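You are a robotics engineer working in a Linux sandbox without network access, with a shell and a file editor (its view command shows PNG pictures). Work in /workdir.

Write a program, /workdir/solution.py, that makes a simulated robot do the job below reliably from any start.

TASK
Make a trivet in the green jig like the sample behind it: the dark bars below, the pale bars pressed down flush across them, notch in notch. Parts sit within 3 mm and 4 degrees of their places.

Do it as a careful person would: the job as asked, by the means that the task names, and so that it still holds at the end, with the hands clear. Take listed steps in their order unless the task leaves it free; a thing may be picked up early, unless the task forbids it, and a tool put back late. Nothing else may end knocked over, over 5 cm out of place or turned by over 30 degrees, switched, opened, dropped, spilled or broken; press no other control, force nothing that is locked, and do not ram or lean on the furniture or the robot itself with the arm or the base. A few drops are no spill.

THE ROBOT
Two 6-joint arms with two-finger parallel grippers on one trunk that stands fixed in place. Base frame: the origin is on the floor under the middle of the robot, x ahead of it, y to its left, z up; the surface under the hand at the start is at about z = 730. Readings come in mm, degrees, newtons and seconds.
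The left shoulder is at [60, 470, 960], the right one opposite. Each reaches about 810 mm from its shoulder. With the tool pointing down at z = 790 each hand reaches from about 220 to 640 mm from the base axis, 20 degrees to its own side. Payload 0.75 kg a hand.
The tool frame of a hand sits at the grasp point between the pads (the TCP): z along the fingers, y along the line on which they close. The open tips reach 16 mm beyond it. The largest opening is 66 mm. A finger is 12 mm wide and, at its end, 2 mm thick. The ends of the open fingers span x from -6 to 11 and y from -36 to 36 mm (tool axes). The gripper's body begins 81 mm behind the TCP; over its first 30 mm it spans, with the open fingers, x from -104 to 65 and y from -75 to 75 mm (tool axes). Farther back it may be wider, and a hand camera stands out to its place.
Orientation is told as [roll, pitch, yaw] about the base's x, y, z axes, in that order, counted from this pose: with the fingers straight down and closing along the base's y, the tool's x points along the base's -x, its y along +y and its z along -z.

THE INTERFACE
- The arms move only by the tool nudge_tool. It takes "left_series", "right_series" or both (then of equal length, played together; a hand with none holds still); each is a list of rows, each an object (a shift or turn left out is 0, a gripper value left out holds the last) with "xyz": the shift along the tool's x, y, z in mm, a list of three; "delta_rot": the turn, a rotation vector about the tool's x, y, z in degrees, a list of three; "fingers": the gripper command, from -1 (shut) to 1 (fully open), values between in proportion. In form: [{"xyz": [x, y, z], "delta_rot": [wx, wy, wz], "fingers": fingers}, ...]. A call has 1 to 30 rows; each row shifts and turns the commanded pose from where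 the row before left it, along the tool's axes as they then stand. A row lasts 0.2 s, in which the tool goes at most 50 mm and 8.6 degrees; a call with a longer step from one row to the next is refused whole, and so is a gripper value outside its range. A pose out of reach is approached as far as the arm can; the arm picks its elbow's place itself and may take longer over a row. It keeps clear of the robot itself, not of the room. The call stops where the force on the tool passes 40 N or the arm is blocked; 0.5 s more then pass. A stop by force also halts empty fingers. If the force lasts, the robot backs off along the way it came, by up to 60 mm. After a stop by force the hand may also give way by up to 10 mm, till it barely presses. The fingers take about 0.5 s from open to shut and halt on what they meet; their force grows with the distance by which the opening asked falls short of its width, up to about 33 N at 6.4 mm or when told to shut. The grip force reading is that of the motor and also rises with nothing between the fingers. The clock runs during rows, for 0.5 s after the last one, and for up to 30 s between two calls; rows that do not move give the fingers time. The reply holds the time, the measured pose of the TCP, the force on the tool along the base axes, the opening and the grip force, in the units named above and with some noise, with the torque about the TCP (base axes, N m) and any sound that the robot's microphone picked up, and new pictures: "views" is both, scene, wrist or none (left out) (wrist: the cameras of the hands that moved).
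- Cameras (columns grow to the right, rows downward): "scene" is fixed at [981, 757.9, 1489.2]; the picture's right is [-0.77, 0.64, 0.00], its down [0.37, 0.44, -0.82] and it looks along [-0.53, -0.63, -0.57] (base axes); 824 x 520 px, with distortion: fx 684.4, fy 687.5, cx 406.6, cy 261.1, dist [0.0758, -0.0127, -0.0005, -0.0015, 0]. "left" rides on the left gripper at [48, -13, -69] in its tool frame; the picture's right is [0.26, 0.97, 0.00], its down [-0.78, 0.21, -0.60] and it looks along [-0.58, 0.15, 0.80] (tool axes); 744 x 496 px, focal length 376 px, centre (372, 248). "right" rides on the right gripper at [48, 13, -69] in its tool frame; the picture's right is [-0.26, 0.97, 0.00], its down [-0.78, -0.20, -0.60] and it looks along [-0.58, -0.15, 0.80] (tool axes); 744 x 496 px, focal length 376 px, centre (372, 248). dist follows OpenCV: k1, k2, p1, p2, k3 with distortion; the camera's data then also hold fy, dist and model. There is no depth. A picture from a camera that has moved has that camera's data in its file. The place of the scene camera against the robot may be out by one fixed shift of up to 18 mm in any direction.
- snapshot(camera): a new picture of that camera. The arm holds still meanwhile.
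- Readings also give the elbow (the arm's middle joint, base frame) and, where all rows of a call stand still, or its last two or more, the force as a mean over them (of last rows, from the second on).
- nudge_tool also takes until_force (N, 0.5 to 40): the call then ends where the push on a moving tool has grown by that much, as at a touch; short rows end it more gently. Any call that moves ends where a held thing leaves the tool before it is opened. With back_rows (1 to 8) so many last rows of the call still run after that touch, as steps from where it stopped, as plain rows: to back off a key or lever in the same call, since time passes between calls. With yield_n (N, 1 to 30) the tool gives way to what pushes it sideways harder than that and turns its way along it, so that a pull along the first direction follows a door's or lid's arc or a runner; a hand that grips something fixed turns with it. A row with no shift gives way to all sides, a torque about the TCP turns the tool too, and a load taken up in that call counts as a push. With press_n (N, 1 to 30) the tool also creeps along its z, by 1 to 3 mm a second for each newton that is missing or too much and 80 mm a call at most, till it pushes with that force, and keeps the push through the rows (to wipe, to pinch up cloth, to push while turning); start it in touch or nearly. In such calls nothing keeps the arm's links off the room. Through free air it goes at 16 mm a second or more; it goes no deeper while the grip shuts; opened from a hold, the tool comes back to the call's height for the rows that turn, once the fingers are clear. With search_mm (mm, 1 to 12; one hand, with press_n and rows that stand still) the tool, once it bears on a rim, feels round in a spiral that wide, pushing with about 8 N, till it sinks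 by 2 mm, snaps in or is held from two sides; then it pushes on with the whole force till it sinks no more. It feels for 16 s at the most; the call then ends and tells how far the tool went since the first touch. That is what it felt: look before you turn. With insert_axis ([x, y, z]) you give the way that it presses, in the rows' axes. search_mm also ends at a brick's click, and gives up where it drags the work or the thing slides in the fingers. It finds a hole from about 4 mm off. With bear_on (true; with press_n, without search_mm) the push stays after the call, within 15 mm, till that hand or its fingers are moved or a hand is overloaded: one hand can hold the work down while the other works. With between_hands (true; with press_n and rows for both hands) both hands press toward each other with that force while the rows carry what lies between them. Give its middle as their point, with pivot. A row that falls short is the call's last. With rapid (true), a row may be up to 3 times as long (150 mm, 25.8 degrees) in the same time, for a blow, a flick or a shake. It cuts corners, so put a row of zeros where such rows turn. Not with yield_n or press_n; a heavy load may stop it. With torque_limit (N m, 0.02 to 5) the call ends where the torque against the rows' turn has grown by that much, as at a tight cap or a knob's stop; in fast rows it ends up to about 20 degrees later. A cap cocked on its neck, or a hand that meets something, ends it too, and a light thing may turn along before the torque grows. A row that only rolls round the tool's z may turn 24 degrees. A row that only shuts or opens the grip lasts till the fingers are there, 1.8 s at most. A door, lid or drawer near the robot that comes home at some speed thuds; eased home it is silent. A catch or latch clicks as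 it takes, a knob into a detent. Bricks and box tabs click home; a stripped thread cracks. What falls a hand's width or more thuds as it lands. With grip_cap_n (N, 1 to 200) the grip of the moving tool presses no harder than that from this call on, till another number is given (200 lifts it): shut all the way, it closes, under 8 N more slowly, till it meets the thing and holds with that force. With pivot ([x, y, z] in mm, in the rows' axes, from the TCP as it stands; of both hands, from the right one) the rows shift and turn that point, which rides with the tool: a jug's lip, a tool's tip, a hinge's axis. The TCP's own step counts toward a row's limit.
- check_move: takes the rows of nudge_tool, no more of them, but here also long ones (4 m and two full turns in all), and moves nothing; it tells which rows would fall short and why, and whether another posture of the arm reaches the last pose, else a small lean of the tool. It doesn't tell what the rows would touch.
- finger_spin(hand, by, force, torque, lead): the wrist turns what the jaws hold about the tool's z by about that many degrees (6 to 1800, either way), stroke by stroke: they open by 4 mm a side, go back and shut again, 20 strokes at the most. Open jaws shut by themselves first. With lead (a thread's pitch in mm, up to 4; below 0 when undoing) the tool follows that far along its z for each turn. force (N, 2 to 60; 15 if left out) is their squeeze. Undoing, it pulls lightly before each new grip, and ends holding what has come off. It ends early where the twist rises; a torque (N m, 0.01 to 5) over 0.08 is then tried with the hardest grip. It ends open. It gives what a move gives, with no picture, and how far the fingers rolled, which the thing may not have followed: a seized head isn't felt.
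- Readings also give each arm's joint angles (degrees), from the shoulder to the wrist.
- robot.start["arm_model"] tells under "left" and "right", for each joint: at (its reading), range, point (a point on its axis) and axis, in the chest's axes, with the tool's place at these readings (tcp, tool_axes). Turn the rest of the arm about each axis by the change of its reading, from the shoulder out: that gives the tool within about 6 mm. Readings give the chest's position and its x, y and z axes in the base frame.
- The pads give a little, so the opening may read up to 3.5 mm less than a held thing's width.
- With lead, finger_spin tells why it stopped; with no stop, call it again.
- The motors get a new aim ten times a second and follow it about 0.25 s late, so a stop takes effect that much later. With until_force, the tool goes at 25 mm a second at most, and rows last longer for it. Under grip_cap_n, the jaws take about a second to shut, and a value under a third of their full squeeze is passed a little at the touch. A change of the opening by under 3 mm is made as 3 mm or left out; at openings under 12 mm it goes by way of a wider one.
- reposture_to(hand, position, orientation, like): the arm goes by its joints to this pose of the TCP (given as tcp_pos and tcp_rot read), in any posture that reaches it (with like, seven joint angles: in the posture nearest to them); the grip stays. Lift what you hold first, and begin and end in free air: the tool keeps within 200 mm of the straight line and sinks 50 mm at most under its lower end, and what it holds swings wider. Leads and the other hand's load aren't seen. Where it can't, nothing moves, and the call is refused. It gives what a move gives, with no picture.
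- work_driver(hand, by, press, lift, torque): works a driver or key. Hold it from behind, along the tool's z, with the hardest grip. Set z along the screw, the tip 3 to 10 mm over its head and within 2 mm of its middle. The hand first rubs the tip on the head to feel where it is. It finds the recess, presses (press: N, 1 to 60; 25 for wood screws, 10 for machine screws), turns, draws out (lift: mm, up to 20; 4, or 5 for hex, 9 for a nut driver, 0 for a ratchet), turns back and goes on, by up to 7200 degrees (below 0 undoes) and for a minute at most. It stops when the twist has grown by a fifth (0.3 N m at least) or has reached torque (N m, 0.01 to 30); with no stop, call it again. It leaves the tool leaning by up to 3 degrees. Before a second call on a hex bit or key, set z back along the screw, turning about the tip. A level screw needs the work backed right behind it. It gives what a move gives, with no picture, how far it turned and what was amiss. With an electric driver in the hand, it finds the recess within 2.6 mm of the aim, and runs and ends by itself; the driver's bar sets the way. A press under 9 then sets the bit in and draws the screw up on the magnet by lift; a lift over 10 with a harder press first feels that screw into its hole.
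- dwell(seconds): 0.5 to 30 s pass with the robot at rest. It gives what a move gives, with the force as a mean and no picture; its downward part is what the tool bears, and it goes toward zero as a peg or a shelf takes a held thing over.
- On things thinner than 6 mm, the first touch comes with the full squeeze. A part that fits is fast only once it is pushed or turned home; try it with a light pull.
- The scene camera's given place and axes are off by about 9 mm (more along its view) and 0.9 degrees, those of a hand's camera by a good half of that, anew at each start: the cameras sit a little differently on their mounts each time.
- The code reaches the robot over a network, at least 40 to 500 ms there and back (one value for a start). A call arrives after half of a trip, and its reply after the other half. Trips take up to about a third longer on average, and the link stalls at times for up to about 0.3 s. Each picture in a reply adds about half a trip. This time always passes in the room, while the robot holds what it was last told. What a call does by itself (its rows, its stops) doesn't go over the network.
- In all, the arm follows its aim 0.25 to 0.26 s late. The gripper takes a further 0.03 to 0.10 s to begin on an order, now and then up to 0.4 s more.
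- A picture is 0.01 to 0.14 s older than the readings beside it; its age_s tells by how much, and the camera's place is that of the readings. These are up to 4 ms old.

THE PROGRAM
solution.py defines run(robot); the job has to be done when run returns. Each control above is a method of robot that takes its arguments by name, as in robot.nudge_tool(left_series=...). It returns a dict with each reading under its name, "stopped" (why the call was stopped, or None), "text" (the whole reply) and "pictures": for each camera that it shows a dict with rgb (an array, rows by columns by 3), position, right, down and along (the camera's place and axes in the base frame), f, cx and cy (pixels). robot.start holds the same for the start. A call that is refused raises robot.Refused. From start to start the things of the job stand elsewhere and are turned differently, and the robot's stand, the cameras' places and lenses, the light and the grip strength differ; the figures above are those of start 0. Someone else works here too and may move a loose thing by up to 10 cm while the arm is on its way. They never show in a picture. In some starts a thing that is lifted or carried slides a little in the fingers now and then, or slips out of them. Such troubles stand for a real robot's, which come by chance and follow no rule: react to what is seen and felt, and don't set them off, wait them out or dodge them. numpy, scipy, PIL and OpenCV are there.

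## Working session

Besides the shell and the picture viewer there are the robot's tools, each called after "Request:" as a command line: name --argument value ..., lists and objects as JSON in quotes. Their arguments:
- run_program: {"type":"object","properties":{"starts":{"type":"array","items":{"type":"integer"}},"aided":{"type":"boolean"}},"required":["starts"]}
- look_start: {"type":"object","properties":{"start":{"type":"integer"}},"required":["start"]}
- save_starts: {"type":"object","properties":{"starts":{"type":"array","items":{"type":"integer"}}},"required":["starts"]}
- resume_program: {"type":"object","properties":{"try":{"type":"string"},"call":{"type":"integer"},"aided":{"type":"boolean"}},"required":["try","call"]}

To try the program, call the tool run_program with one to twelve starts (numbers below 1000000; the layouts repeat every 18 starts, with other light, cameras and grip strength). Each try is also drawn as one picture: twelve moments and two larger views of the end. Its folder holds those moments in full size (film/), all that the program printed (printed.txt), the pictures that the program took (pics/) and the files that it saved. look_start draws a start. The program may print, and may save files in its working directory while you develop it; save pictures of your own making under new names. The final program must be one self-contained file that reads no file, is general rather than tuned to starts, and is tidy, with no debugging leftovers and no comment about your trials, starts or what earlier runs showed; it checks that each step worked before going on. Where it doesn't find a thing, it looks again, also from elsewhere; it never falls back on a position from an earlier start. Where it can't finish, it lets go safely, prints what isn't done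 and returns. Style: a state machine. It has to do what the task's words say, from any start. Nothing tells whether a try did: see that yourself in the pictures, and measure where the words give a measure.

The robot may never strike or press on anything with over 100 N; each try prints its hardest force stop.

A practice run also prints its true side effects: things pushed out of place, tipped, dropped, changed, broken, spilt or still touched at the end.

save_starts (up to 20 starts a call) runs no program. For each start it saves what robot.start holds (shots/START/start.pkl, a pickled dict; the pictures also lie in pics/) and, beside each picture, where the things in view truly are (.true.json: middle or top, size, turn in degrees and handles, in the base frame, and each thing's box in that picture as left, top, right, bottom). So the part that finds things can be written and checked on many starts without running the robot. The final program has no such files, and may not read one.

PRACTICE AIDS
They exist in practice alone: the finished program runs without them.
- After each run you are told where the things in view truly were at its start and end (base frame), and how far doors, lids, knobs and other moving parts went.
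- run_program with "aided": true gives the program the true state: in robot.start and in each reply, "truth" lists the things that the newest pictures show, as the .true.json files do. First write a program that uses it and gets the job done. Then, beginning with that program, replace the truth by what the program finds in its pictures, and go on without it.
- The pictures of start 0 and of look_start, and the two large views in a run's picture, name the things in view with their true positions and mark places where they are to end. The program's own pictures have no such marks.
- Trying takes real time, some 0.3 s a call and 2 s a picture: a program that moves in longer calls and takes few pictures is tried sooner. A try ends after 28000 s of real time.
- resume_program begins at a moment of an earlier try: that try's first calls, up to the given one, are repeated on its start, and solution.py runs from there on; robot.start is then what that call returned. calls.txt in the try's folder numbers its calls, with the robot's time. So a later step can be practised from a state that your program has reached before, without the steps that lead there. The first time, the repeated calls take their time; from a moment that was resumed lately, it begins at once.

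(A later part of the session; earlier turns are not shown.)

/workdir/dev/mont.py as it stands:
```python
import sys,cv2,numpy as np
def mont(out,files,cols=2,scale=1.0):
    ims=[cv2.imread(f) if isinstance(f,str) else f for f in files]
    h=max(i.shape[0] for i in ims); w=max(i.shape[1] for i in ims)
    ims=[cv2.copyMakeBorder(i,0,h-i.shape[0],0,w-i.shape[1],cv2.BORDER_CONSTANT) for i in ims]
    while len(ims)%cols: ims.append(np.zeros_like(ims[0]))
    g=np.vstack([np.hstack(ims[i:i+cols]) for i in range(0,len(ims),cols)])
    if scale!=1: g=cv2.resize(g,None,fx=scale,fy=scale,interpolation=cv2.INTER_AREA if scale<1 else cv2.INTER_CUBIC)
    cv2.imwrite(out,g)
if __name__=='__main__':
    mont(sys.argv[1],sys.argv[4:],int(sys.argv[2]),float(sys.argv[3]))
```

View /workdir/pics/m.png

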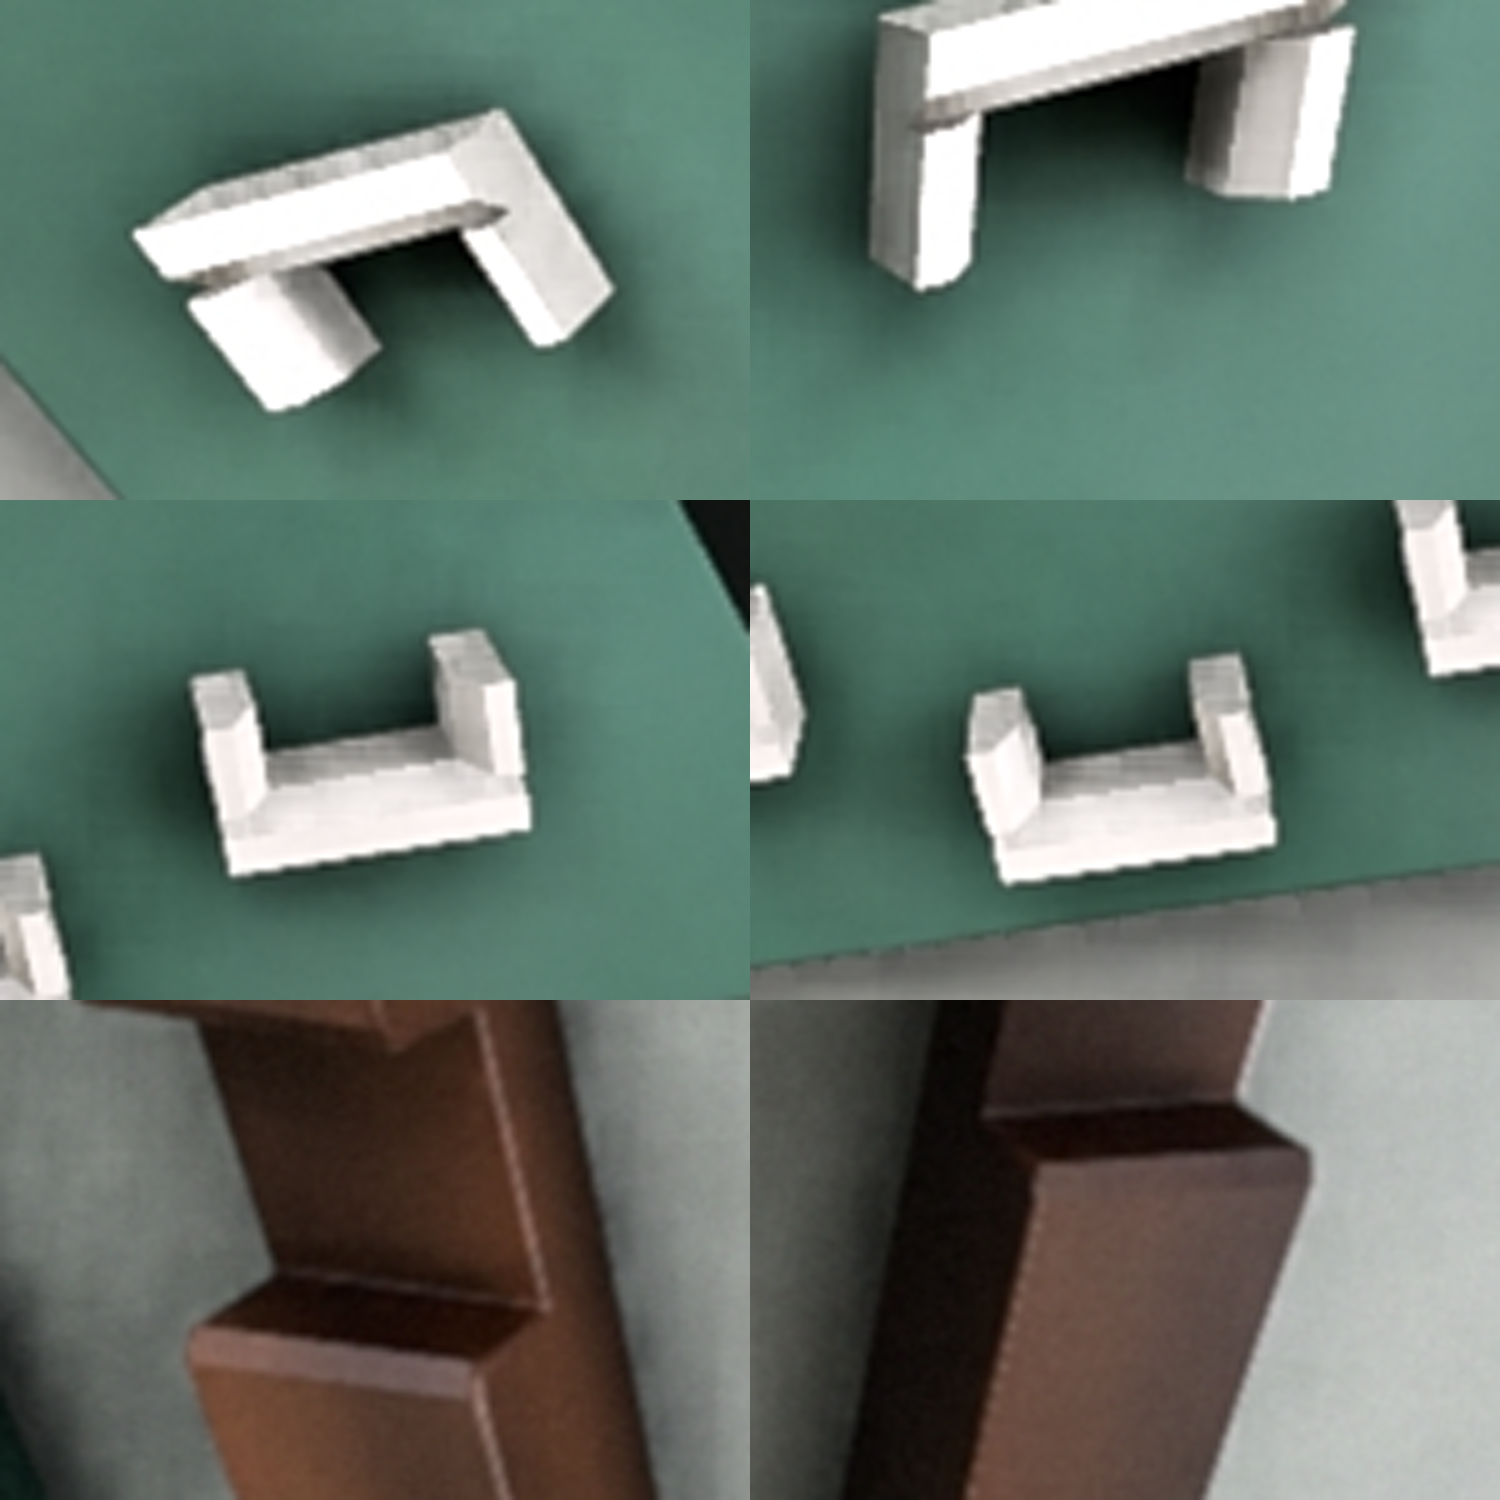

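```bash
cd /workdir; cat > dev/kin0.py <<'EOF'
import numpy as np
from scipy.spatial.transform import Rotation as Rot
R0=np.diag([-1.,1,-1])
def rot_of(rpy): return Rot.from_euler('xyz',rpy,degrees=True).as_matrix()@R0
J=[0,1,3,4,5,6]
def rod(v):
    import cv2
    return cv2.Rodrigues(np.asarray(v,float))[0]
class Kin:
    def __init__(s,start,side):
        m=start['arm_model'][side]
        s.at=np.radians(np.array(m['at'])[J]); s.rng=np.radians(np.array(m['range'])[J])
        o=np.array([0,0,960.])
        s.pt=np.array(m['point'])[J]+o; s.ax=np.array(m['axis'])[J]; s.ax/=np.linalg.norm(s.ax,axis=1)[:,None]
        s.tcp=np.array(m['tcp'])+o; s.R=Rot.from_matrix(np.array(m['tool_axes']).T).as_matrix()
    def fk(s,q,jac=False):
        R=np.eye(3);t=np.zeros(3);A=[];P=[]
        for i in range(6):
            A.append(R@s.ax[i]);P.append(R@s.pt[i]+t)
            Ri=rod(s.ax[i]*(q[i]-s.at[i]))
            t=t+R@(s.pt[i]-Ri@s.pt[i]);R=R@Ri
        p=R@s.tcp+t
        if jac:
            A=np.array(A);P=np.array(P)
            return p,R@s.R,np.vstack([np.cross(A,p-P).T,A.T])
        return p,R@s.R
    def ik(s,p,R,q):
        q=q.copy()
        for _ in range(30):
            p1,R1,Jm=s.fk(q,True)
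            e=np.r_[p-p1,Rot.from_matrix(R@R1.T).as_rotvec()]
            dq=np.linalg.solve(Jm,e); q+=dq*min(1,0.3/max(abs(dq).max(),1e-9))
            if abs(dq).max()<1e-7: break
        return q
EOF
python3 - <<'EOF'
import pickle,numpy as np,sys
sys.path.insert(0,'dev')
from kin0 import *
for s in range(18):
    d=pickle.load(open(f'shots/{s}/start.pkl','rb'))
    print(s,[(c,p['f'],p.get('dist'),p['rgb'].shape[:2],p['cx'],p['cy']) for c,p in d['pictures'].items() if c!='scene'],d['pictures']['scene']['f'])
st=pickle.load(open('shots/0/start.pkl','rb'))
L=pickle.load(open('runs/002_start0/log.pkl','rb'))
for tag,r in L:
    side={'r':'right','l':'left'}[tag]
    k=Kin(st,side)
    q=np.radians(np.array(r[side+'_joint angles'])[J])
    p,R=k.fk(q)
    pr=np.array(r[side+'_tcp_pos']);Rr=rot_of(r[side+'_tcp_rot'])
    pic=r['pictures'][side]
    Rc=np.array([pic['right'],pic['down'],pic['along']]).T
    print(side,np.degrees(q).round(1),(pr-p).round(1),np.degrees(Rot.from_matrix(Rr@R.T).as_rotvec()).round(2),(Rr.T@(pic['position']-pr)).round(2),(Rr.T@Rc)[:,2].round(4),r['stopped'])
print(L[4][1]['text'][-600:])
EOF
```

```text
0 [('right', 375.9, None, (496, 744), 372.0, 248.0), ('left', 375.9, None, (496, 744), 372.0, 248.0)] 684.4
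1 [('right', 375.9, None, (496, 744), 372.0, 248.0), ('left', 375.9, None, (496, 744), 372.0, 248.0)] 601.4
2 [('right', 375.9, None, (496, 744), 372.0, 248.0), ('left', 375.9, None, (496, 744), 372.0, 248.0)] 530.2
3 [('right', 375.9, None, (496, 744), 372.0, 248.0), ('left', 375.9, None, (496, 744), 372.0, 248.0)] 619.3
4 [('right', 375.9, None, (496, 744), 372.0, 248.0), ('left', 375.9, None, (496, 744), 372.0, 248.0)] 563.4
5 [('right', 375.9, None, (496, 744), 372.0, 248.0), ('left', 375.9, None, (496, 744), 372.0, 248.0)] 485.0
6 [('right', 375.9, None, (496, 744), 372.0, 248.0), ('left', 375.9, None, (496, 744), 372.0, 248.0)] 532.3
7 [('right', 375.9, None, (496, 744), 372.0, 248.0), ('left', 375.9, None, (496, 744), 372.0, 248.0)] 574.6
8 [('right', 375.9, None, (496, 744), 372.0, 248.0), ('left', 375.9, None, (496, 744), 372.0, 248.0)] 524.9
9 [('right', 375.9, None, (496, 744), 372.0, 248.0), ('left', 375.9, None, (496, 744), 372.0, 248.0)] 559.1
10 [('right', 375.9, None, (496, 744), 372.0, 248.0), ('left', 375.9, None, (496, 744), 372.0, 248.0)] 562.4
11 [('right', 375.9, None, (496, 744), 372.0, 248.0), ('left', 375.9, None, (496, 744), 372.0, 248.0)] 550.0
12 [('right', 375.9, None, (496, 744), 372.0, 248.0), ('left', 375.9, None, (496, 744), 372.0, 248.0)] 568.8
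13 [('right', 375.9, None, (496, 744), 372.0, 248.0), ('left', 375.9, None, (496, 744), 372.0, 248.0)] 559.4
14 [('right', 375.9, None, (496, 744), 372.0, 248.0), ('left', 375.9, None, (496, 744), 372.0, 248.0)] 516.5
15 [('right', 375.9, None, (496, 744), 372.0, 248.0), ('left', 375.9, None, (496, 744), 372.0, 248.0)] 535.0
16 [('right', 375.9, None, (496, 744), 372.0, 248.0), ('left', 375.9, None, (496, 744), 372.0, 248.0)] 593.3
17 [('right', 375.9, None, (496, 744), 372.0, 248.0), ('left', 375.9, None, (496, 744), 372.0, 248.0)] 580.2
right [ 43.   45.9  41.3  14.1 106.7  45.4] [-0.2  0.3 -0.1] [-0.05  0.02  0.08] [ 47.59  12.3  -68.97] [-0.5763 -0.1508  0.8032] None
right [ 40.8  55.4  39.2  20.  107.5  43.2] [ 0.3  0.  -0.3] [ 0.    0.01 -0.02] [ 47.71  12.43 -69.12] [-0.5766 -0.1512  0.8029] None
right [49.7 37.1 77.6  0.3 66.9 49.4] [ 0.  -0.3  0.3] [ 0.03 -0.   -0.03] [ 47.82  12.48 -68.64] [-0.5763 -0.1518  0.8031] None
right [49.7 39.4 79.8  0.3 60.3 49.4] [0.1 0.3 0.1] [ 0.04 -0.03 -0.01] [ 47.84  12.41 -68.84] [-0.5768 -0.151   0.8028] None
right [ 39.3  70.7  23.3  13.9 102.6  40.4] [ 0.3 -0.2  0.3] [ 0.02 -0.05 -0.04] [ 47.68  12.29 -69.12] [-0.5761 -0.1516  0.8032] None
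right [ 51.4  40.4  84.1  -8.4  52.1 -33.3] [ 0.  -0.2  0.2] [-0.05 -0.01  0.05] [ 47.66  12.7  -68.86] [-0.578  -0.1519  0.8018] None
right [39.4 70.5 13.5 -5.1 88.5  4.7] [ 0.4 -0.2  0.2] [ 0.02 -0.06 -0.07] [ 48.2   12.2  -68.94] [-0.5768 -0.1511  0.8029] None
right [39.3 53.1 58.9 -5.5 64.5  7. ] [-0.1  0.4  0.2] [ 0.08 -0.02 -0.04] [ 47.95  12.38 -68.92] [-0.5774 -0.1517  0.8022] None
right [ 11.5  30.5 102.3  -1.5  38.6 -21.6] [ 0.3 -0.2 -0.2] [-0.01  0.03 -0.04] [ 48.26  12.55 -68.98] [-0.5775 -0.1512  0.8022] None
right [ 11.5  30.6 102.4  -1.5  38.3 -21.6] [ 0.4 -0.3  0.4] [-0.06 -0.02  0.04] [ 48.15  12.43 -69.19] [-0.5773 -0.1514  0.8024] None
right [ 11.3  30.6 102.4  -1.1  38.3 -22.1] [-0.   0.1  0.2] [0.03 0.02 0.06] [ 48.07  12.32 -68.78] [-0.577  -0.152   0.8025] None
left [39.2 47.5 59.1  0.3 73.3 39. ] [0.7 0.2 0.5] [-0.01 -0.06  0.07] [ 46.9  -13.16 -69.43] [-0.5768  0.1533  0.8024] None
left [39.3 51.6 60.3  0.3 67.5 39.1] [ 0.   0.2 -0.1] [0.1  0.03 0.04] [ 46.64 -13.1  -69.23] [-0.5763  0.1534  0.8027] None
ht_tcp_pos: [452.8, -88.5, 796.6]
right_tcp_rot: [0.1, 21.5, -0.1]
right_contact_force: [-11.5, -8.5, 1.7]
right_moment: [0.11, -0.23, -0.02]
right_grip_width: 66.1
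right_finger_force: 0.1
right_joint angles: [39.3, 70.7, 0.0, 23.3, 13.9, 102.6, 40.4]
right_elbow: [294.0, -277.9, 1002.8]
right hand out of reach, approached as far as the arm can: row 4 (row 4: joint 2 at its end (1 is at the shoulder); short by 8.0 mm and 2.0 degrees)
right joints allow a turn about the tool's z of: [130.0, -210.0]
chest position: [0.0, 0.1, 960.0]
chest axes: [[1.0, 0.0, 0.0], [0.0, 1.0, 0.0], [0.0, 0.0, 1.0]]
```

```bash
cd /workdir; cat > dev/bev0.py <<'EOF'
import pickle,numpy as np,cv2,sys
def project(p,X):
    R=np.array([p['right'],p['down'],p['along']])
    c=(X-p['position'])@R.T
    x=c[...,0]/c[...,2];y=c[...,1]/c[...,2]
    if p.get('dist') is not None:
        k1,k2,p1,p2,k3=p['dist'];r2=x*x+y*y;f=1+k1*r2+k2*r2*r2+k3*r2**3
        x,y=x*f+2*p1*x*y+p2*(r2+2*x*x),y*f+p1*(r2+2*y*y)+2*p2*x*y
    return np.stack([p['f']*x+p['cx'],p.get('fy',p['f'])*y+p['cy']],-1)
def bev(p,x0,x1,y0,y1,z,s):
    xs=np.arange(x0,x1,1/s);ys=np.arange(y0,y1,1/s)
    X=np.stack(np.broadcast_arrays(xs[:,None],ys[None,:],z),-1).astype(float)
    uv=project(p,X).astype(np.float32)
    im=cv2.remap(p['rgb'][:,:,::-1],uv[...,0],uv[...,1],cv2.INTER_CUBIC)
    for x in range(int(np.ceil(x0/20)*20),x1,20):
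        cv2.line(im,(0,int((x-x0)*s)),(8,int((x-x0)*s)),(0,0,255)); cv2.putText(im,str(x),(10,int((x-x0)*s)+4),0,0.35,(0,0,255))
    for y in range(int(np.ceil(y0/20)*20),y1,20):
        cv2.line(im,(int((y-y0)*s),0),(int((y-y0)*s),8),(0,0,255)); cv2.putText(im,str(y),(int((y-y0)*s)-10,20),0,0.35,(0,0,255))
    return im
if __name__=='__main__':
    d=pickle.load(open('shots/7/start.pkl','rb'))
    a=bev(d['pictures']['scene'],330,880,-180,100,748,2)
    d=pickle.load(open('shots/3/start.pkl','rb'))
    b=bev(d['pictures']['scene'],330,880,-180,100,738,2)
    cv2.imwrite('pics/m.png',np.hstack([a,b]))
EOF
python3 dev/bev0.py
```

```text
(no output)
```

View /workdir/pics/m.png

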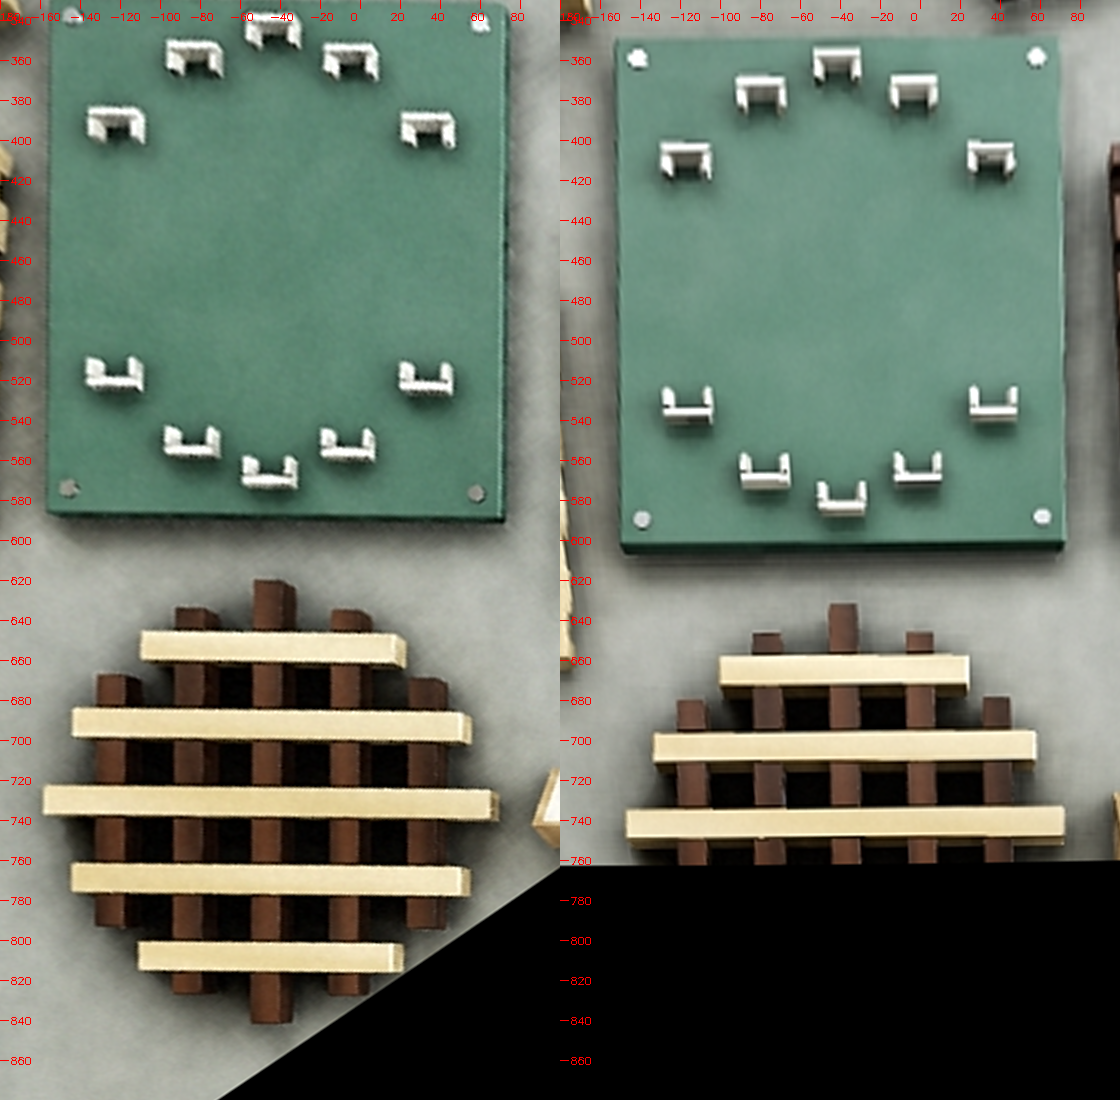

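```bash
cd /workdir; python3 - <<'EOF'
import pickle,numpy as np,cv2,sys
sys.path.insert(0,'dev')
from bev0 import project
for s in range(18):
    p=pickle.load(open(f'shots/{s}/start.pkl','rb'))['pictures']['scene']
    xs=np.arange(200,800.);ys=np.arange(-400,400.)
    X=np.stack(np.broadcast_arrays(xs[:,None],ys[None,:],737.),-1).astype(float)
    uv=project(p,X).astype(np.float32)
    im=cv2.remap(p['rgb'],uv[...,0],uv[...,1],cv2.INTER_LINEAR).astype(float)+5
    m=((im[...,1]/im[...,0])>1.2).astype(np.uint8)
    m=cv2.morphologyEx(m,cv2.MORPH_OPEN,np.ones((5,5)))
    c=max(cv2.findContours(m,0,1)[0],key=cv2.contourArea)
    (u,v),(w,h),a=cv2.minAreaRect(c)
    print(s,round(v+200),round(u-400),round(w),round(h),round(a,1))
EOF
```

```text
0 432 -132 270 244 89.7
1 498 -148 276 260 90.0
2 513 59 262 227 89.3
3 477 -40 257 224 89.5
4 409 -137 236 262 1.1
5 474 -136 255 223 90.0
6 459 -56 262 231 90.0
7 455 -46 234 265 0.4
8 403 -2 264 226 90.0
9 475 -104 263 242 90.0
10 400 20 230 267 0.5
11 506 -27 260 230 89.0
12 495 -52 233 270 -0.0
13 442 5 227 258 -0.0
14 448 -20 263 228 89.4
15 505 -36 256 224 89.5
16 511 -26 228 262 0.7
17 492 21 228 266 0.0
```

```bash
cd /workdir; cat > dev/base1.py <<'EOF'
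import pickle
LOG=[]
def dump(): pickle.dump(LOG,open('log.pkl','wb'))
class Arm:
    def __init__(s,robot,side):
        s.r=robot; s.side=side; s.last=robot.start; s.k=Kin(robot.start,side)
        s.p=np.array(robot.start[side+'_tcp_pos']); s.R=rot_of(robot.start[side+'_tcp_rot'])
        s.q=s.k.ik(s.p,s.R,s.k.at); s.f=1
    def meas(s): return np.array(s.last[s.side+'_tcp_pos']), rot_of(s.last[s.side+'_tcp_rot'])
    def qm(s):
        return s.k.ik(*s.meas(),np.radians(np.array(s.last[s.side+'_joint angles'])[J]))
    def ok(s,p,R,m=3):
        try: q=s.k.ik(np.array(p,float),R,s.q)
        except Exception: return False
        p1,R1=s.k.fk(q)
        return np.linalg.norm(p1-p)<0.1 and (q>s.k.rng[:,0]+np.radians(m)).all() and (q<s.k.rng[:,1]-np.radians(m)).all() and q[2]>np.radians(20) and q[4]>0.3
    def goq(s,q,**kw):
        return s.go(*s.k.fk(q),**kw)
    def go(s,p,R,step=30,astep=7,hold=2,fingers=None,views='none',tag='',n=1,**kw):
        p=np.array(p,float)
        rv=Rot.from_matrix(s.R.T@R).as_rotvec()
        n=max(n,int(np.ceil(np.linalg.norm(p-s.p)/step)),int(np.ceil(np.degrees(np.linalg.norm(rv))/astep)))
        rows=[];Rc=s.R.copy()
        for i in range(n):
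            row={'xyz':(Rc.T@(p-s.p)/n).tolist(),'delta_rot':np.degrees(rv/n).tolist()}
            if fingers is not None: row['fingers']=fingers
            rows.append(row); Rc=Rc@Rot.from_rotvec(rv/n).as_matrix()
        rows+=[{'xyz':[0,0,0]}]*hold
        s.last=s.r.nudge_tool(**{s.side+'_series':rows},views=views,**kw)
        s.p=p;s.R=R; q0=s.q; s.q=s.k.ik(p,R,s.q)
        mp,mR=s.meas()
        LOG.append(dict(tag=tag,side=s.side,p=p,R=R,q=s.q,q0=q0,qm=s.qm(),rep=s.last))
        extra=[l for l in s.last['text'].split('\n') if ':' not in l or 'reach' in l or 'sound' in l]
        print(tag,s.side[0],s.last['clock'],p.round(0),'err',(mp-p).round(1),'dq',np.degrees(s.qm()-s.q).round(2),'F',s.last[s.side+'_contact_force'],'w',s.last[s.side+'_grip_width'],s.last['stopped'],extra)
        return s.last
EOF
cat dev/kin0.py dev/base1.py > solution.py; cat >> solution.py <<'EOF'
def run(robot):
    LOG.append(dict(tag='start',rep=robot.start))
    rng=np.random.default_rng(1)
    A={s:Arm(robot,s) for s in ('left','right')}
    park={'left':[250,450,980],'right':[250,-450,980]}
    for s in A: A[s].go(park[s],rot_of([0,0,0]))
    keep=robot.snapshot(camera='scene'); LOG.append(dict(tag='scene',rep=keep))
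    for s,sg in (('right',-1),('left',1)):
        a=A[s]; n=0
        while n<22:
            tgt=np.array([470,-40,738.])+rng.uniform(-1,1,3)*[60,60,0]
            if n>=14: tgt=np.array([rng.uniform(330,560),sg*rng.uniform(150,260),738.])
            R=rot_of([0,0,rng.uniform(-80,80)-sg*20])@Rot.from_rotvec(np.radians([rng.uniform(-15,15),rng.uniform(-30,30),0])).as_matrix()
            if R[2,2]>-0.75: continue
            look=R@np.array([-0.58,0.15*sg,0.8]); 
            if look[2]>-0.5: continue
            cam=tgt-look*rng.uniform(170,300); p=cam-R@np.array([48,-13*sg,-69])
            if p[2]<810 or p[0]<250 or not a.ok(p,R) or not all(a.ok(a.p+(p-a.p)*t,a.R@Rot.from_rotvec(t*Rot.from_matrix(a.R.T@R).as_rotvec()).as_matrix()) for t in (.25,.5,.75)): continue
            if np.linalg.norm(Rot.from_matrix(a.R.T@R).as_rotvec())>2.5: continue
            a.go(p,R,views='wrist',tag='cal',fingers=[1,0,1,-0.5,1,-1][n%6]); n+=1
        a.go([400,sg*100,850],rot_of([0,0,0]),fingers=1)
        for j in range(6):
            for d in [3]+[-0.4]*7+[0.4]*3:
                q=a.q.copy(); q[j]+=np.radians(d); a.goq(q,tag=f'j{j}')
        a.go(park[s],rot_of([0,0,0]))
    dump()
EOF
```

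```text
(no output)
```

Request:
run_program --starts '[3]'

```text
start 3: the program ran to its end; ended at 321 s after 183 calls; force stops 0; side effects: none; picture: runs/003_start3/film.png
truly, at the start (base frame, mm): long trivet bar middle [534.0, 150.0, 739.0], turned 1.0 degrees; medium trivet bar middle [495.0, 107.0, 739.0], turned 2.0 degrees; medium trivet bar middle [610.0, 231.0, 739.0], turned -27.0 degrees; short trivet bar middle [293.0, 98.0, 739.0], turned -74.0 degrees; short trivet bar middle [361.0, 218.0, 739.0], turned -87.0 degrees; long trivet bar middle [501.0, -240.0, 739.0], turned -1.0 degrees; medium trivet bar middle [561.0, -189.0, 739.0], turned 3.0 degrees; medium trivet bar middle [526.0, -283.0, 739.0], turned -2.0 degrees; short trivet bar middle [315.0, -228.0, 739.0], turned -91.0 degrees; short trivet bar middle [369.0, -254.0, 739.0], turned -89.0 degrees; tea light middle [560.0, 447.0, 738.0], turned -90.0 degrees; sample sign middle [740.0, 155.0, 750.0], turned -90.0 degrees
truly, at the end (base frame, mm): long trivet bar middle [534.0, 150.0, 739.0], turned 1.0 degrees; medium trivet bar middle [495.0, 107.0, 739.0], turned 2.0 degrees; medium trivet bar middle [610.0, 231.0, 739.0], turned -27.0 degrees; short trivet bar middle [293.0, 98.0, 739.0], turned -74.0 degrees; short trivet bar middle [361.0, 218.0, 739.0], turned -87.0 degrees; long trivet bar middle [501.0, -240.0, 739.0], turned -1.0 degrees; medium trivet bar middle [561.0, -189.0, 739.0], turned 3.0 degrees; medium trivet bar middle [526.0, -283.0, 739.0], turned -2.0 degrees; short trivet bar middle [315.0, -228.0, 739.0], turned -91.0 degrees; short trivet bar middle [369.0, -254.0, 739.0], turned -89.0 degrees; tea light middle [560.0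, 447.0, 738.0], turned -90.0 degrees; burner cup middle [560.0, 525.0, 739.0], turned -90.0 degrees
 None []
j4 l 294.7 [376. 102. 832.] err [ 0.5  1.9 -3.1] dq [-0.14  0.71 -0.58 -0.14  0.82 -0.26] F [-0.1, 1.0, -1.3] w 65.8 None []
j4 l 295.9 [377. 101. 832.] err [ 0.5  2.2 -2.9] dq [-0.18  0.66 -0.55 -0.09  0.87 -0.31] F [0.2, 1.0, -0.2] w 65.8 None []
j4 l 297.2 [378. 100. 832.] err [ 1.1  0.2 -3.3] dq [-0.07  0.67 -0.53 -0.12  0.25 -0.16] F [4.7, -5.9, -0.2] w 65.8 None []
j4 l 298.5 [379.  99. 831.] err [ 0.1  1.3 -3.4] dq [-0.07  0.66 -0.47 -0.11  0.61 -0.16] F [0.6, -1.3, -1.1] w 65.8 None []
j4 l 299.7 [380.  97. 831.] err [-0.   1.9 -3.1] dq [-0.07  0.65 -0.52 -0.21  0.86 -0.22] F [-3.1, 3.5, -0.6] w 65.8 None []
j4 l 301.0 [379.  99. 831.] err [ 1.1  0.4 -3.2] dq [-0.08  0.6  -0.44 -0.13  0.21 -0.15] F [3.6, -5.0, 0.4] w 65.8 None []
j4 l 302.3 [378. 100. 832.] err [ 1.1 -0.  -3.1] dq [-0.08  0.64 -0.5  -0.04  0.18 -0.2 ] F [-1.7, 1.4, -1.2] w 65.8 None []
j4 l 303.5 [377. 101. 832.] err [ 1.6 -0.7 -3.2] dq [-0.1   0.66 -0.53  0.04  0.   -0.25] F [0.4, -1.3, -0.5] w 65.8 None []
j5 l 304.8 [377. 101. 832.] err [ 1.1  0.3 -3. ] dq [-0.1   0.65 -0.53 -0.05  0.32 -0.13] F [-1.0, 1.0, -1.5] w 65.8 None []
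j5 l 306.1 [377. 101. 832.] err [ 0.9  0.2 -2.9] dq [-0.04  0.59 -0.44 -0.14  0.23  0.26] F [0.6, 0.2, 0.1] w 65.8 None []
j5 l 307.3 [377. 101. 832.] err [ 0.9  0.1 -2.8] dq [-0.03  0.59 -0.47 -0.14  0.26  0.67] F [-0.1, -0.3, -0.3] w 65.8 None []
j5 l 308.6 [377. 101. 832.] err [ 0.9  0.3 -2.9] dq [-0.03  0.58 -0.44 -0.2   0.24  0.4 ] F [2.8, -3.3, 0.1] w 65.8 None []
j5 l 309.9 [377. 101. 832.] err [ 0.9  0.6 -4.2] dq [-0.05  0.62 -0.23 -0.2  -0.06 -0.12] F [5.0, -6.7, 0.4] w 65.8 None []
j5 l 311.1 [377. 101. 832.] err [ 0.8  0.7 -4.3] dq [-0.05  0.6  -0.18 -0.2  -0.09  0.28] F [1.3, -2.6, -0.4] w 65.8 None []
j5 l 312.4 [377. 101. 832.] err [ 0.5  1.1 -4.1] dq [-0.03  0.59 -0.19 -0.25  0.09  0.11] F [2.8, -4.1, -0.1] w 65.8 None []
j5 l 313.7 [377. 101. 832.] err [ 0.5  1.  -4.1] dq [-0.07  0.6  -0.22 -0.12  0.09  0.12] F [0.5, 0.9, -0.2] w 65.8 None []
j5 l 314.9 [377. 101. 832.] err [-0.   1.4 -3.6] dq [-0.04  0.59 -0.28 -0.19  0.39 -0.22] F [-5.4, 6.0, -2.3] w 65.8 None []
j5 l 316.2 [377. 101. 832.] err [-0.   0.9 -3.5] dq [-0.03  0.59 -0.32 -0.1   0.34 -0.45] F [1.6, -1.4, 0.0] w 65.8 None []
j5 l 317.5 [377. 101. 832.] err [-0.2  1.1 -3.4] dq [-0.04  0.53 -0.22 -0.06  0.3  -0.48] F [-2.5, 2.0, -1.9] w 65.8 None []
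 l 321.3 [250. 450. 980.] err [ 2.4 -1.  -0.6] dq [-0.42  0.67 -0.32  0.63 -0.21 -0.56] F [6.8, -1.4, -0.5] w 65.8 None []
```

```bash
cd /workdir; grep -E "^j[0-4] r" runs/003_start3/printed.txt | sed -e 's/ w .*//' -e 's/\[[^]]*\] err/err/' | cut -c1-130; grep -E "^cal" runs/003_start3/printed.txt | sed -e 's/ w .*//' | head -14
```

```text
j0 r 80.8 err [1.6 0.1 5.7] dq [-0.18 -0.52 -0.23  0.13  0.33 -0.14] F [3.5, 3.1, 3.6]
j0 r 82.0 err [-0.9  1.9  5.3] dq [ 0.16 -0.54 -0.12  0.13  0.23 -0.19] F [-0.9, 0.5, 1.3]
j0 r 83.3 err [-1.   2.   5.2] dq [ 0.19 -0.53 -0.11  0.13  0.21 -0.16] F [-2.4, -2.1, 1.9]
j0 r 84.6 err [-0.9  2.   4.9] dq [ 0.21 -0.45 -0.2   0.06  0.29 -0.12] F [0.7, 1.3, 2.0]
j0 r 85.9 err [-0.5  1.2  4.7] dq [ 0.11 -0.49 -0.08  0.06  0.21 -0.12] F [-2.7, -2.3, 2.2]
j0 r 87.2 err [-1.   1.4  4.4] dq [ 0.14 -0.46 -0.07  0.14  0.25 -0.21] F [-7.0, -7.5, 0.0]
j0 r 88.4 err [-0.9  1.5  4.1] dq [ 0.14 -0.42 -0.08  0.14  0.21 -0.22] F [-6.8, -6.1, -0.1]
j0 r 89.7 err [-0.7  0.9  2.7] dq [ 0.1  -0.22 -0.15  0.07  0.3  -0.22] F [-7.4, -7.9, 1.0]
j0 r 91.0 err [ 0.9 -0.6  3. ] dq [-0.18 -0.22 -0.22  0.15  0.44 -0.04] F [-6.3, -7.8, -0.3]
j0 r 92.2 err [ 1.1 -0.1  3.2] dq [-0.1  -0.12 -0.44 -0.    0.56 -0.2 ] F [-5.2, -6.3, 0.2]
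j0 r 93.5 err [ 2.3 -1.   3.1] dq [-0.33 -0.1  -0.47  0.15  0.56 -0.39] F [-1.7, -2.5, 1.1]
j1 r 94.8 err [1.9 1.9 7.7] dq [-0.01 -0.68 -0.39 -0.05  0.34  0.09] F [1.9, 1.8, 2.1]
j1 r 96.0 err [0.8 0.3 3.6] dq [-0.06 -0.16 -0.46  0.04  0.63 -0.  ] F [-8.4, -10.6, 0.6]
j1 r 97.3 err [ 0.3 -0.1  0.2] dq [-0.02  0.23 -0.46 -0.03  0.58  0.06] F [-1.9, -1.5, 0.0]
j1 r 98.6 err [-0.3 -0.6 -3.4] dq [-0.06  0.66 -0.5   0.12  0.58 -0.04] F [-0.8, -1.5, -0.6]
j1 r 99.9 err [-0.8 -1.2 -6.7] dq [-0.06  1.07 -0.56  0.11  0.63 -0.13] F [0.5, 0.4, -2.7]
j1 r 101.2 err [-1.4 -1.5 -9.8] dq [-0.06  1.42 -0.54  0.19  0.58 -0.16] F [2.6, 2.8, -2.6]
j1 r 102.5 err [ -2.1  -1.7 -13. ] dq [-0.01  1.75 -0.46  0.18  0.44 -0.21] F [3.3, 3.3, -2.8]
j1 r 103.7 err [ -2.1  -1.8 -13.2] dq [-0.04  1.76 -0.44  0.24  0.46 -0.16] F [5.8, 6.4, -2.4]
j1 r 105.0 err [ -2.   -1.8 -10.8] dq [-0.03  1.37 -0.23  0.16  0.31 -0.21] F [-0.8, -1.2, -3.6]
j1 r 106.3 err [-1.2 -1.  -7.1] dq [ 0.    0.96 -0.26  0.09  0.27 -0.15] F [3.3, 2.4, -1.3]
j1 r 107.5 err [-0.6 -0.3 -3.6] dq [-0.03  0.53 -0.22  0.16  0.2  -0.21] F [-1.1, -0.4, -0.9]
j2 r 108.8 err [ 0.7  1.4 -1.6] dq [ 0.    0.55 -0.67  0.13  0.31 -0.14] F [5.0, 5.6, 0.5]
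j2 r 110.1 err [-1.1 -0.5 -3.4] dq [-0.03  0.54 -0.25  0.21  0.37 -0.21] F [-1.6, -2.8, -1.4]
j2 r 111.3 err [-2.5 -2.2 -4.9] dq [ 0.    0.5   0.17  0.13  0.33 -0.14] F [-4.9, -5.2, -0.2]
j2 r 112.6 err [-2.  -1.6 -4. ] dq [ 0.01  0.53 -0.09  0.11  0.53 -0.11] F [-4.0, -5.7, -1.0]
j2 r 113.9 err [-1.6 -1.5 -3.5] dq [-0.    0.53 -0.21  0.09  0.62 -0.1 ] F [-5.1, -5.8, -1.5]
j2 r 115.2 err [-1.7 -1.3 -3.5] dq [ 0.02  0.54 -0.22  0.07  0.6  -0.16] F [-1.9, -3.7, -0.7]
j2 r 116.4 err [-1.1 -0.8 -3.2] dq [-0.01  0.58 -0.38  0.12  0.63 -0.2 ] F [-5.9, -7.8, -1.7]
j2 r 117.7 err [-1.4 -0.9 -3.1] dq [ 0.02  0.49 -0.24  0.1   0.54 -0.15] F [-3.8, -3.6, -0.7]
j2 r 118.9 err [ 0.2  1.1 -1.6] dq [ 0.02  0.49 -0.57  0.1   0.34 -0.14] F [2.3, 2.7, 0.4]
j2 r 120.2 err [ 0.2  1.  -2.1] dq [ 0.04  0.5  -0.47  0.04  0.19 -0.1 ] F [6.0, 7.1, -0.7]
j2 r 121.5 err [ 0.7  1.5 -1. ] dq [ 0.04  0.54 -0.78  0.06  0.48 -0.12] F [0.3, -0.5, -0.8]
j3 r 122.8 err [ 1.2  0.9 -1.2] dq [ 0.03  0.51 -0.68 -0.2   0.36 -0.12] F [0.5, -0.9, -0.6]
j3 r 124.0 err [-0.   1.5 -1.7] dq [ 0.03  0.57 -0.68  0.2   0.44 -0.12] F [5.8, 5.8, 1.0]
j3 r 125.3 err [-1.   1.7 -1.6] dq [-0.01  0.48 -0.53  0.6   0.37 -0.17] F [3.4, 5.2, 0.2]
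j3 r 126.5 err [-0.1  0.5 -1.8] dq [-0.04  0.45 -0.45  0.22  0.37 -0.19] F [2.0, 3.2, -0.6]
j3 r 127.8 err [-1.1  1.1 -1.8] dq [-0.05  0.44 -0.39  0.62  0.33 -0.21] F [3.0, 2.9, 0.0]
j3 r 129.1 err [-0.2  0.5 -2.2] dq [-0.03  0.5  -0.45  0.24  0.35 -0.18] F [-0.1, -0.4, -0.5]
j3 r 130.3 err [-1.2  1.3 -2.2] dq [-0.04  0.49 -0.43  0.63  0.34 -0.28] F [0.5, -0.2, -0.9]
j3 r 131.6 err [ 0.   0.1 -2. ] dq [-0.03  0.49 -0.47  0.1   0.42 -0.1 ] F [2.3, 3.3, -0.4]
j3 r 132.9 err [ 1.  -0.1 -2.1] dq [-0.02  0.44 -0.36 -0.22  0.15 -0.01] F [6.3, 5.8, 1.0]
j3 r 134.2 err [ 0.8 -0.1 -2.2] dq [-0.04  0.46 -0.37 -0.09  0.19 -0.26] F [3.5, 4.6, 0.1]
j3 r 135.4 err [ 0.1  0.1 -2.4] dq [-0.03  0.47 -0.34  0.07  0.2  -0.26] F [0.8, 1.0, -0.4]
j4 r 136.7 err [ 0.9  0.9 -2.5] dq [-0.04  0.42 -0.24  0.1  -0.23 -0.27] F [1.6, 3.5, -1.6]
j4 r 138.0 err [-0.5 -0.5 -2.2] dq [-0.01  0.44 -0.31  0.04  0.43 -0.22] F [-2.4, -2.5, -1.6]
j4 r 139.2 err [-0.2 -0.3 -2.3] dq [-0.05  0.44 -0.3   0.09  0.32 -0.25] F [5.0, 4.9, 0.4]
j4 r 140.5 err [-1.1 -1.4 -2.2] dq [-0.04  0.44 -0.3   0.08  0.72 -0.35] F [-2.4, -1.9, -0.9]
j4 r 141.8 err [-1.3 -1.5 -1.8] dq [-0.03  0.44 -0.37  0.07  0.91 -0.32] F [-1.7, -3.5, 0.1]
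j4 r 143.1 err [-0.8 -0.6 -1.9] dq [ 0.    0.45 -0.38  0.05  0.61 -0.25] F [0.1, -0.5, 1.2]
j4 r 144.3 err [-0.4  0.  -2.3] dq [ 0.02  0.49 -0.41  0.02  0.42 -0.21] F [3.4, 3.2, 0.4]
j4 r 145.6 err [-0.1  0.3 -2.2] dq [ 0.    0.39 -0.26  0.07  0.13 -0.24] F [3.4, 3.3, 0.9]
j4 r 146.9 err [-0.7 -0.6 -2. ] dq [ 0.    0.44 -0.36  0.03  0.58 -0.24] F [-4.9, -5.1, -0.9]
j4 r 148.1 err [ 0.2  0.5 -1.9] dq [ 0.01  0.44 -0.39  0.03  0.2  -0.23] F [0.9, 0.9, 0.3]
j4 r 149.4 err [-0.1  0.3 -2. ] dq [-0.01  0.43 -0.34  0.12  0.25 -0.3 ] F [-2.9, -2.0, -1.4]
cal r 10.5 [ 461. -111.  884.] err [ 0.4 -0.7  2.4] dq [-0.08 -0.35  0.18 -0.   -0.05  0.29] F [-12.5, -10.3, -1.6]
cal r 12.7 [ 366. -136.  865.] err [ 0.6 -1.  -8.2] dq [-0.29  1.47 -0.74  0.44  0.72 -0.46] F [7.4, 7.4, -1.7]
cal r 15.6 [306. -50. 855.] err [ 0.5 -3.4  2.5] dq [-0.24 -0.65  0.54  0.04  0.16 -0.21] F [-4.5, -9.5, 1.1]
cal r 19.6 [ 419. -111.  834.] err [-1.5  0.4  3.2] dq [ 0.1  -0.45  0.14  0.18  0.24  0.11] F [-5.0, -4.3, 1.2]
cal r 23.2 [ 434. -125.  911.] err [ -0.2  -0.4 -14.3] dq [-0.01  1.81 -0.35 -0.03  0.07 -0.52] F [8.7, 6.5, -0.9]
cal r 25.4 [404.  13. 906.] err [ 1.1 -1.2  1.1] dq [-0.19 -0.36  0.49  0.08 -0.25 -0.38] F [-12.7, -17.3, -3.3]
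cal r 29.5 [ 510. -126.  813.] err [1.4 4.  4.9] dq [ 0.11  0.46 -1.88  0.34  0.94  0.18] F [5.1, 4.5, 2.7]
cal r 31.5 [ 432. -126.  848.] err [ -0.9  -1.3 -11.4] dq [-0.01  1.55 -0.5  -0.2   0.39  0.16] F [9.3, 7.7, -2.6]
cal r 33.3 [407. -82. 829.] err [ 0.2 -1.9  2.7] dq [-0.13 -0.56  0.48 -0.11 -0.06 -0.46] F [-10.0, -10.0, 1.4]
cal r 38.3 [464. -20. 812.] err [ 0.3 -1.2  2.1] dq [-0.13 -0.55  0.69  0.1  -0.26 -0.19] F [-13.3, -17.5, 0.6]
cal r 42.6 [ 359. -144.  839.] err [-0.1  1.  -7.9] dq [ 0.11  1.29 -0.44  0.02 -0.17 -0.01] F [7.2, 7.0, -4.1]
cal r 44.6 [ 430. -132.  835.] err [-1.1 -1.8  2.3] dq [-0.22 -0.45  0.27  0.49  0.39 -0.21] F [-5.7, -4.8, 1.8]
cal r 48.4 [344. -45. 846.] err [-0.  -3.   2.5] dq [-0.15 -0.69  0.71 -0.06 -0.08 -0.46] F [-4.7, -10.6, -0.4]
cal r 50.1 [372. -44. 890.] err [ -3.2  -2.8 -12.7] dq [ 0.12  0.98  0.7  -0.1  -0.25 -0.28] F [-2.9, -3.1, -4.1]
```

```bash
cd /workdir; python3 - <<'EOF'
import pickle,numpy as np,cv2,sys
sys.path.insert(0,'dev')
from mont import mont
L=pickle.load(open('runs/003_start3/log.pkl','rb'))
ims=[e['rep']['pictures'][e['side']]['rgb'][:,:,::-1] for e in L if e['tag']=='cal']
mont('pics/m.png',[ims[i] for i in [0,1,2,3,5,6,14,16,18,22,23,24,26,36,38,40]],4,0.5)
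import matplotlib; print(matplotlib.__version__)
EOF
```

```text
Traceback (most recent call last):
  File "<stdin>", line 7, in <module>
ModuleNotFoundError: No module named 'matplotlib'
```

View /workdir/pics/m.png

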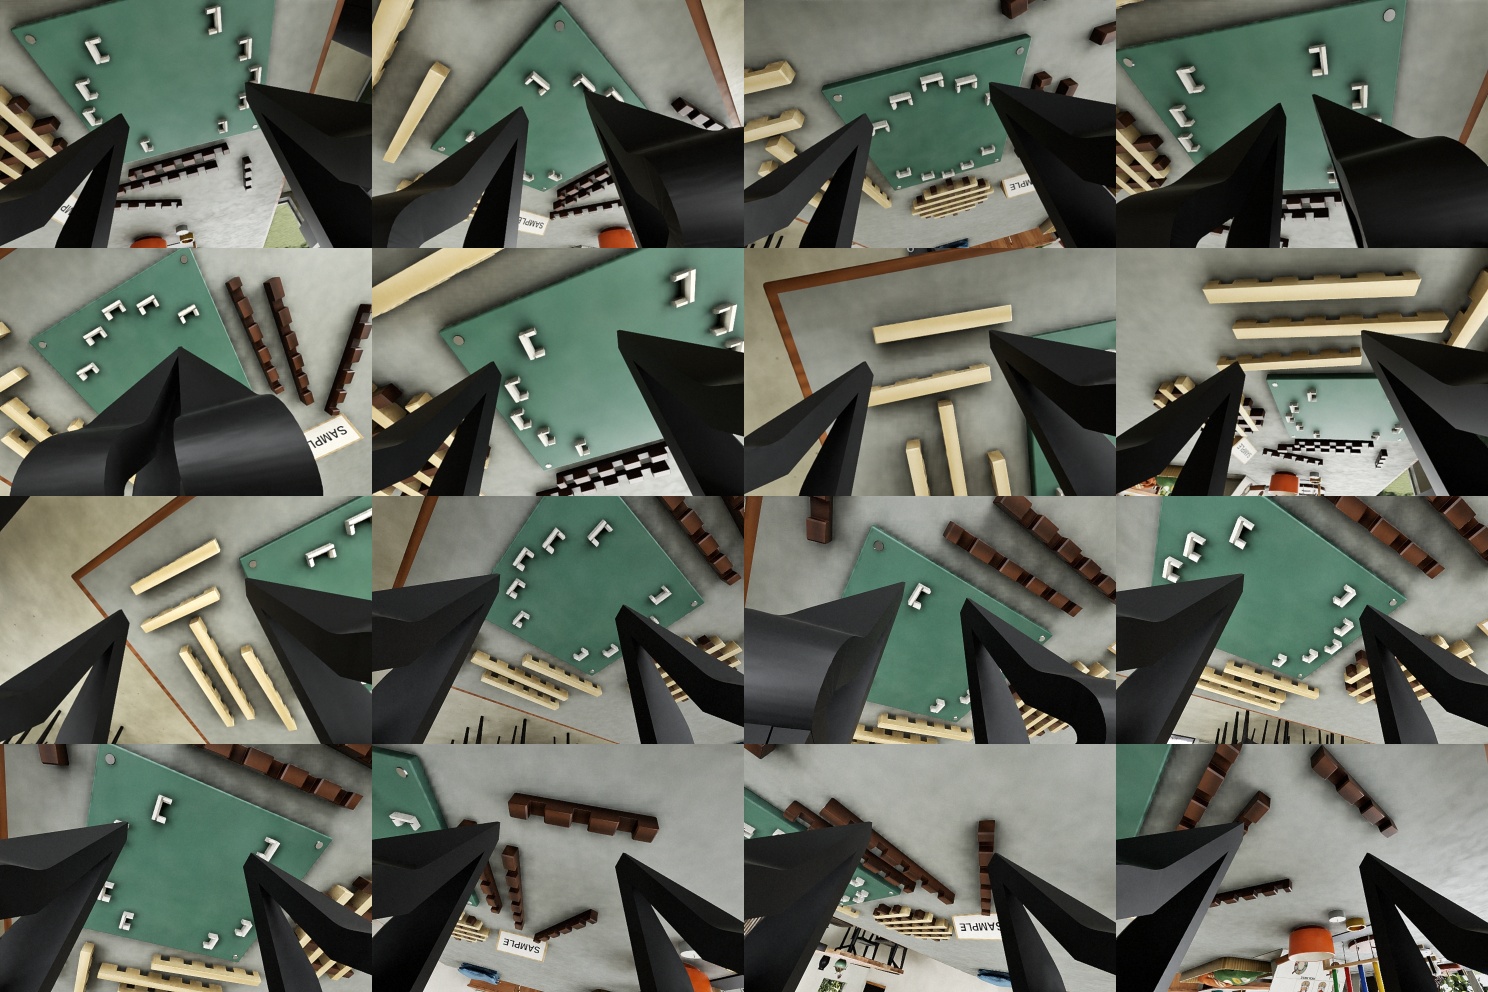

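```bash
cd /workdir; python3 - <<'EOF'
import pickle,numpy as np,cv2,sys
sys.path.insert(0,'dev')
from mont import mont
L=pickle.load(open('runs/003_start3/log.pkl','rb'))
out=[]
for w in (66,33,16.5,0):
    ims=[e['rep']['pictures']['right']['rgb'][:,:,::-1] for e in L if e['tag']=='cal' and e['side']=='right' and abs(e['rep']['right_grip_width']-w)<4]
    print([e['rep']['right_grip_width'] for e in L if e['tag']=='cal' and e['side']=='right' and abs(e['rep']['right_grip_width']-w)<4])
    m=np.mean(ims,0); m=(255*(m/255)**0.5).astype(np.uint8)
    for x in range(0,744,50): cv2.line(m,(x,0),(x,496),(0,255,255) if x%100==0 else (90,90,0),1)
    for y in range(0,496,50): cv2.line(m,(0,y),(744,y),(0,255,255) if y%100==0 else (90,90,0),1)
    out.append(m[100:])
mont('pics/m.png',out,2,1)
EOF
```

```text
[66.0, 66.0, 65.5, 66.0, 66.0, 65.5, 66.0, 66.0, 66.0, 66.0, 66.0]
[32.9, 32.9, 32.9, 32.9]
[16.8, 16.8, 16.1, 16.1]
[0.0, 0.0, 0.0]
```

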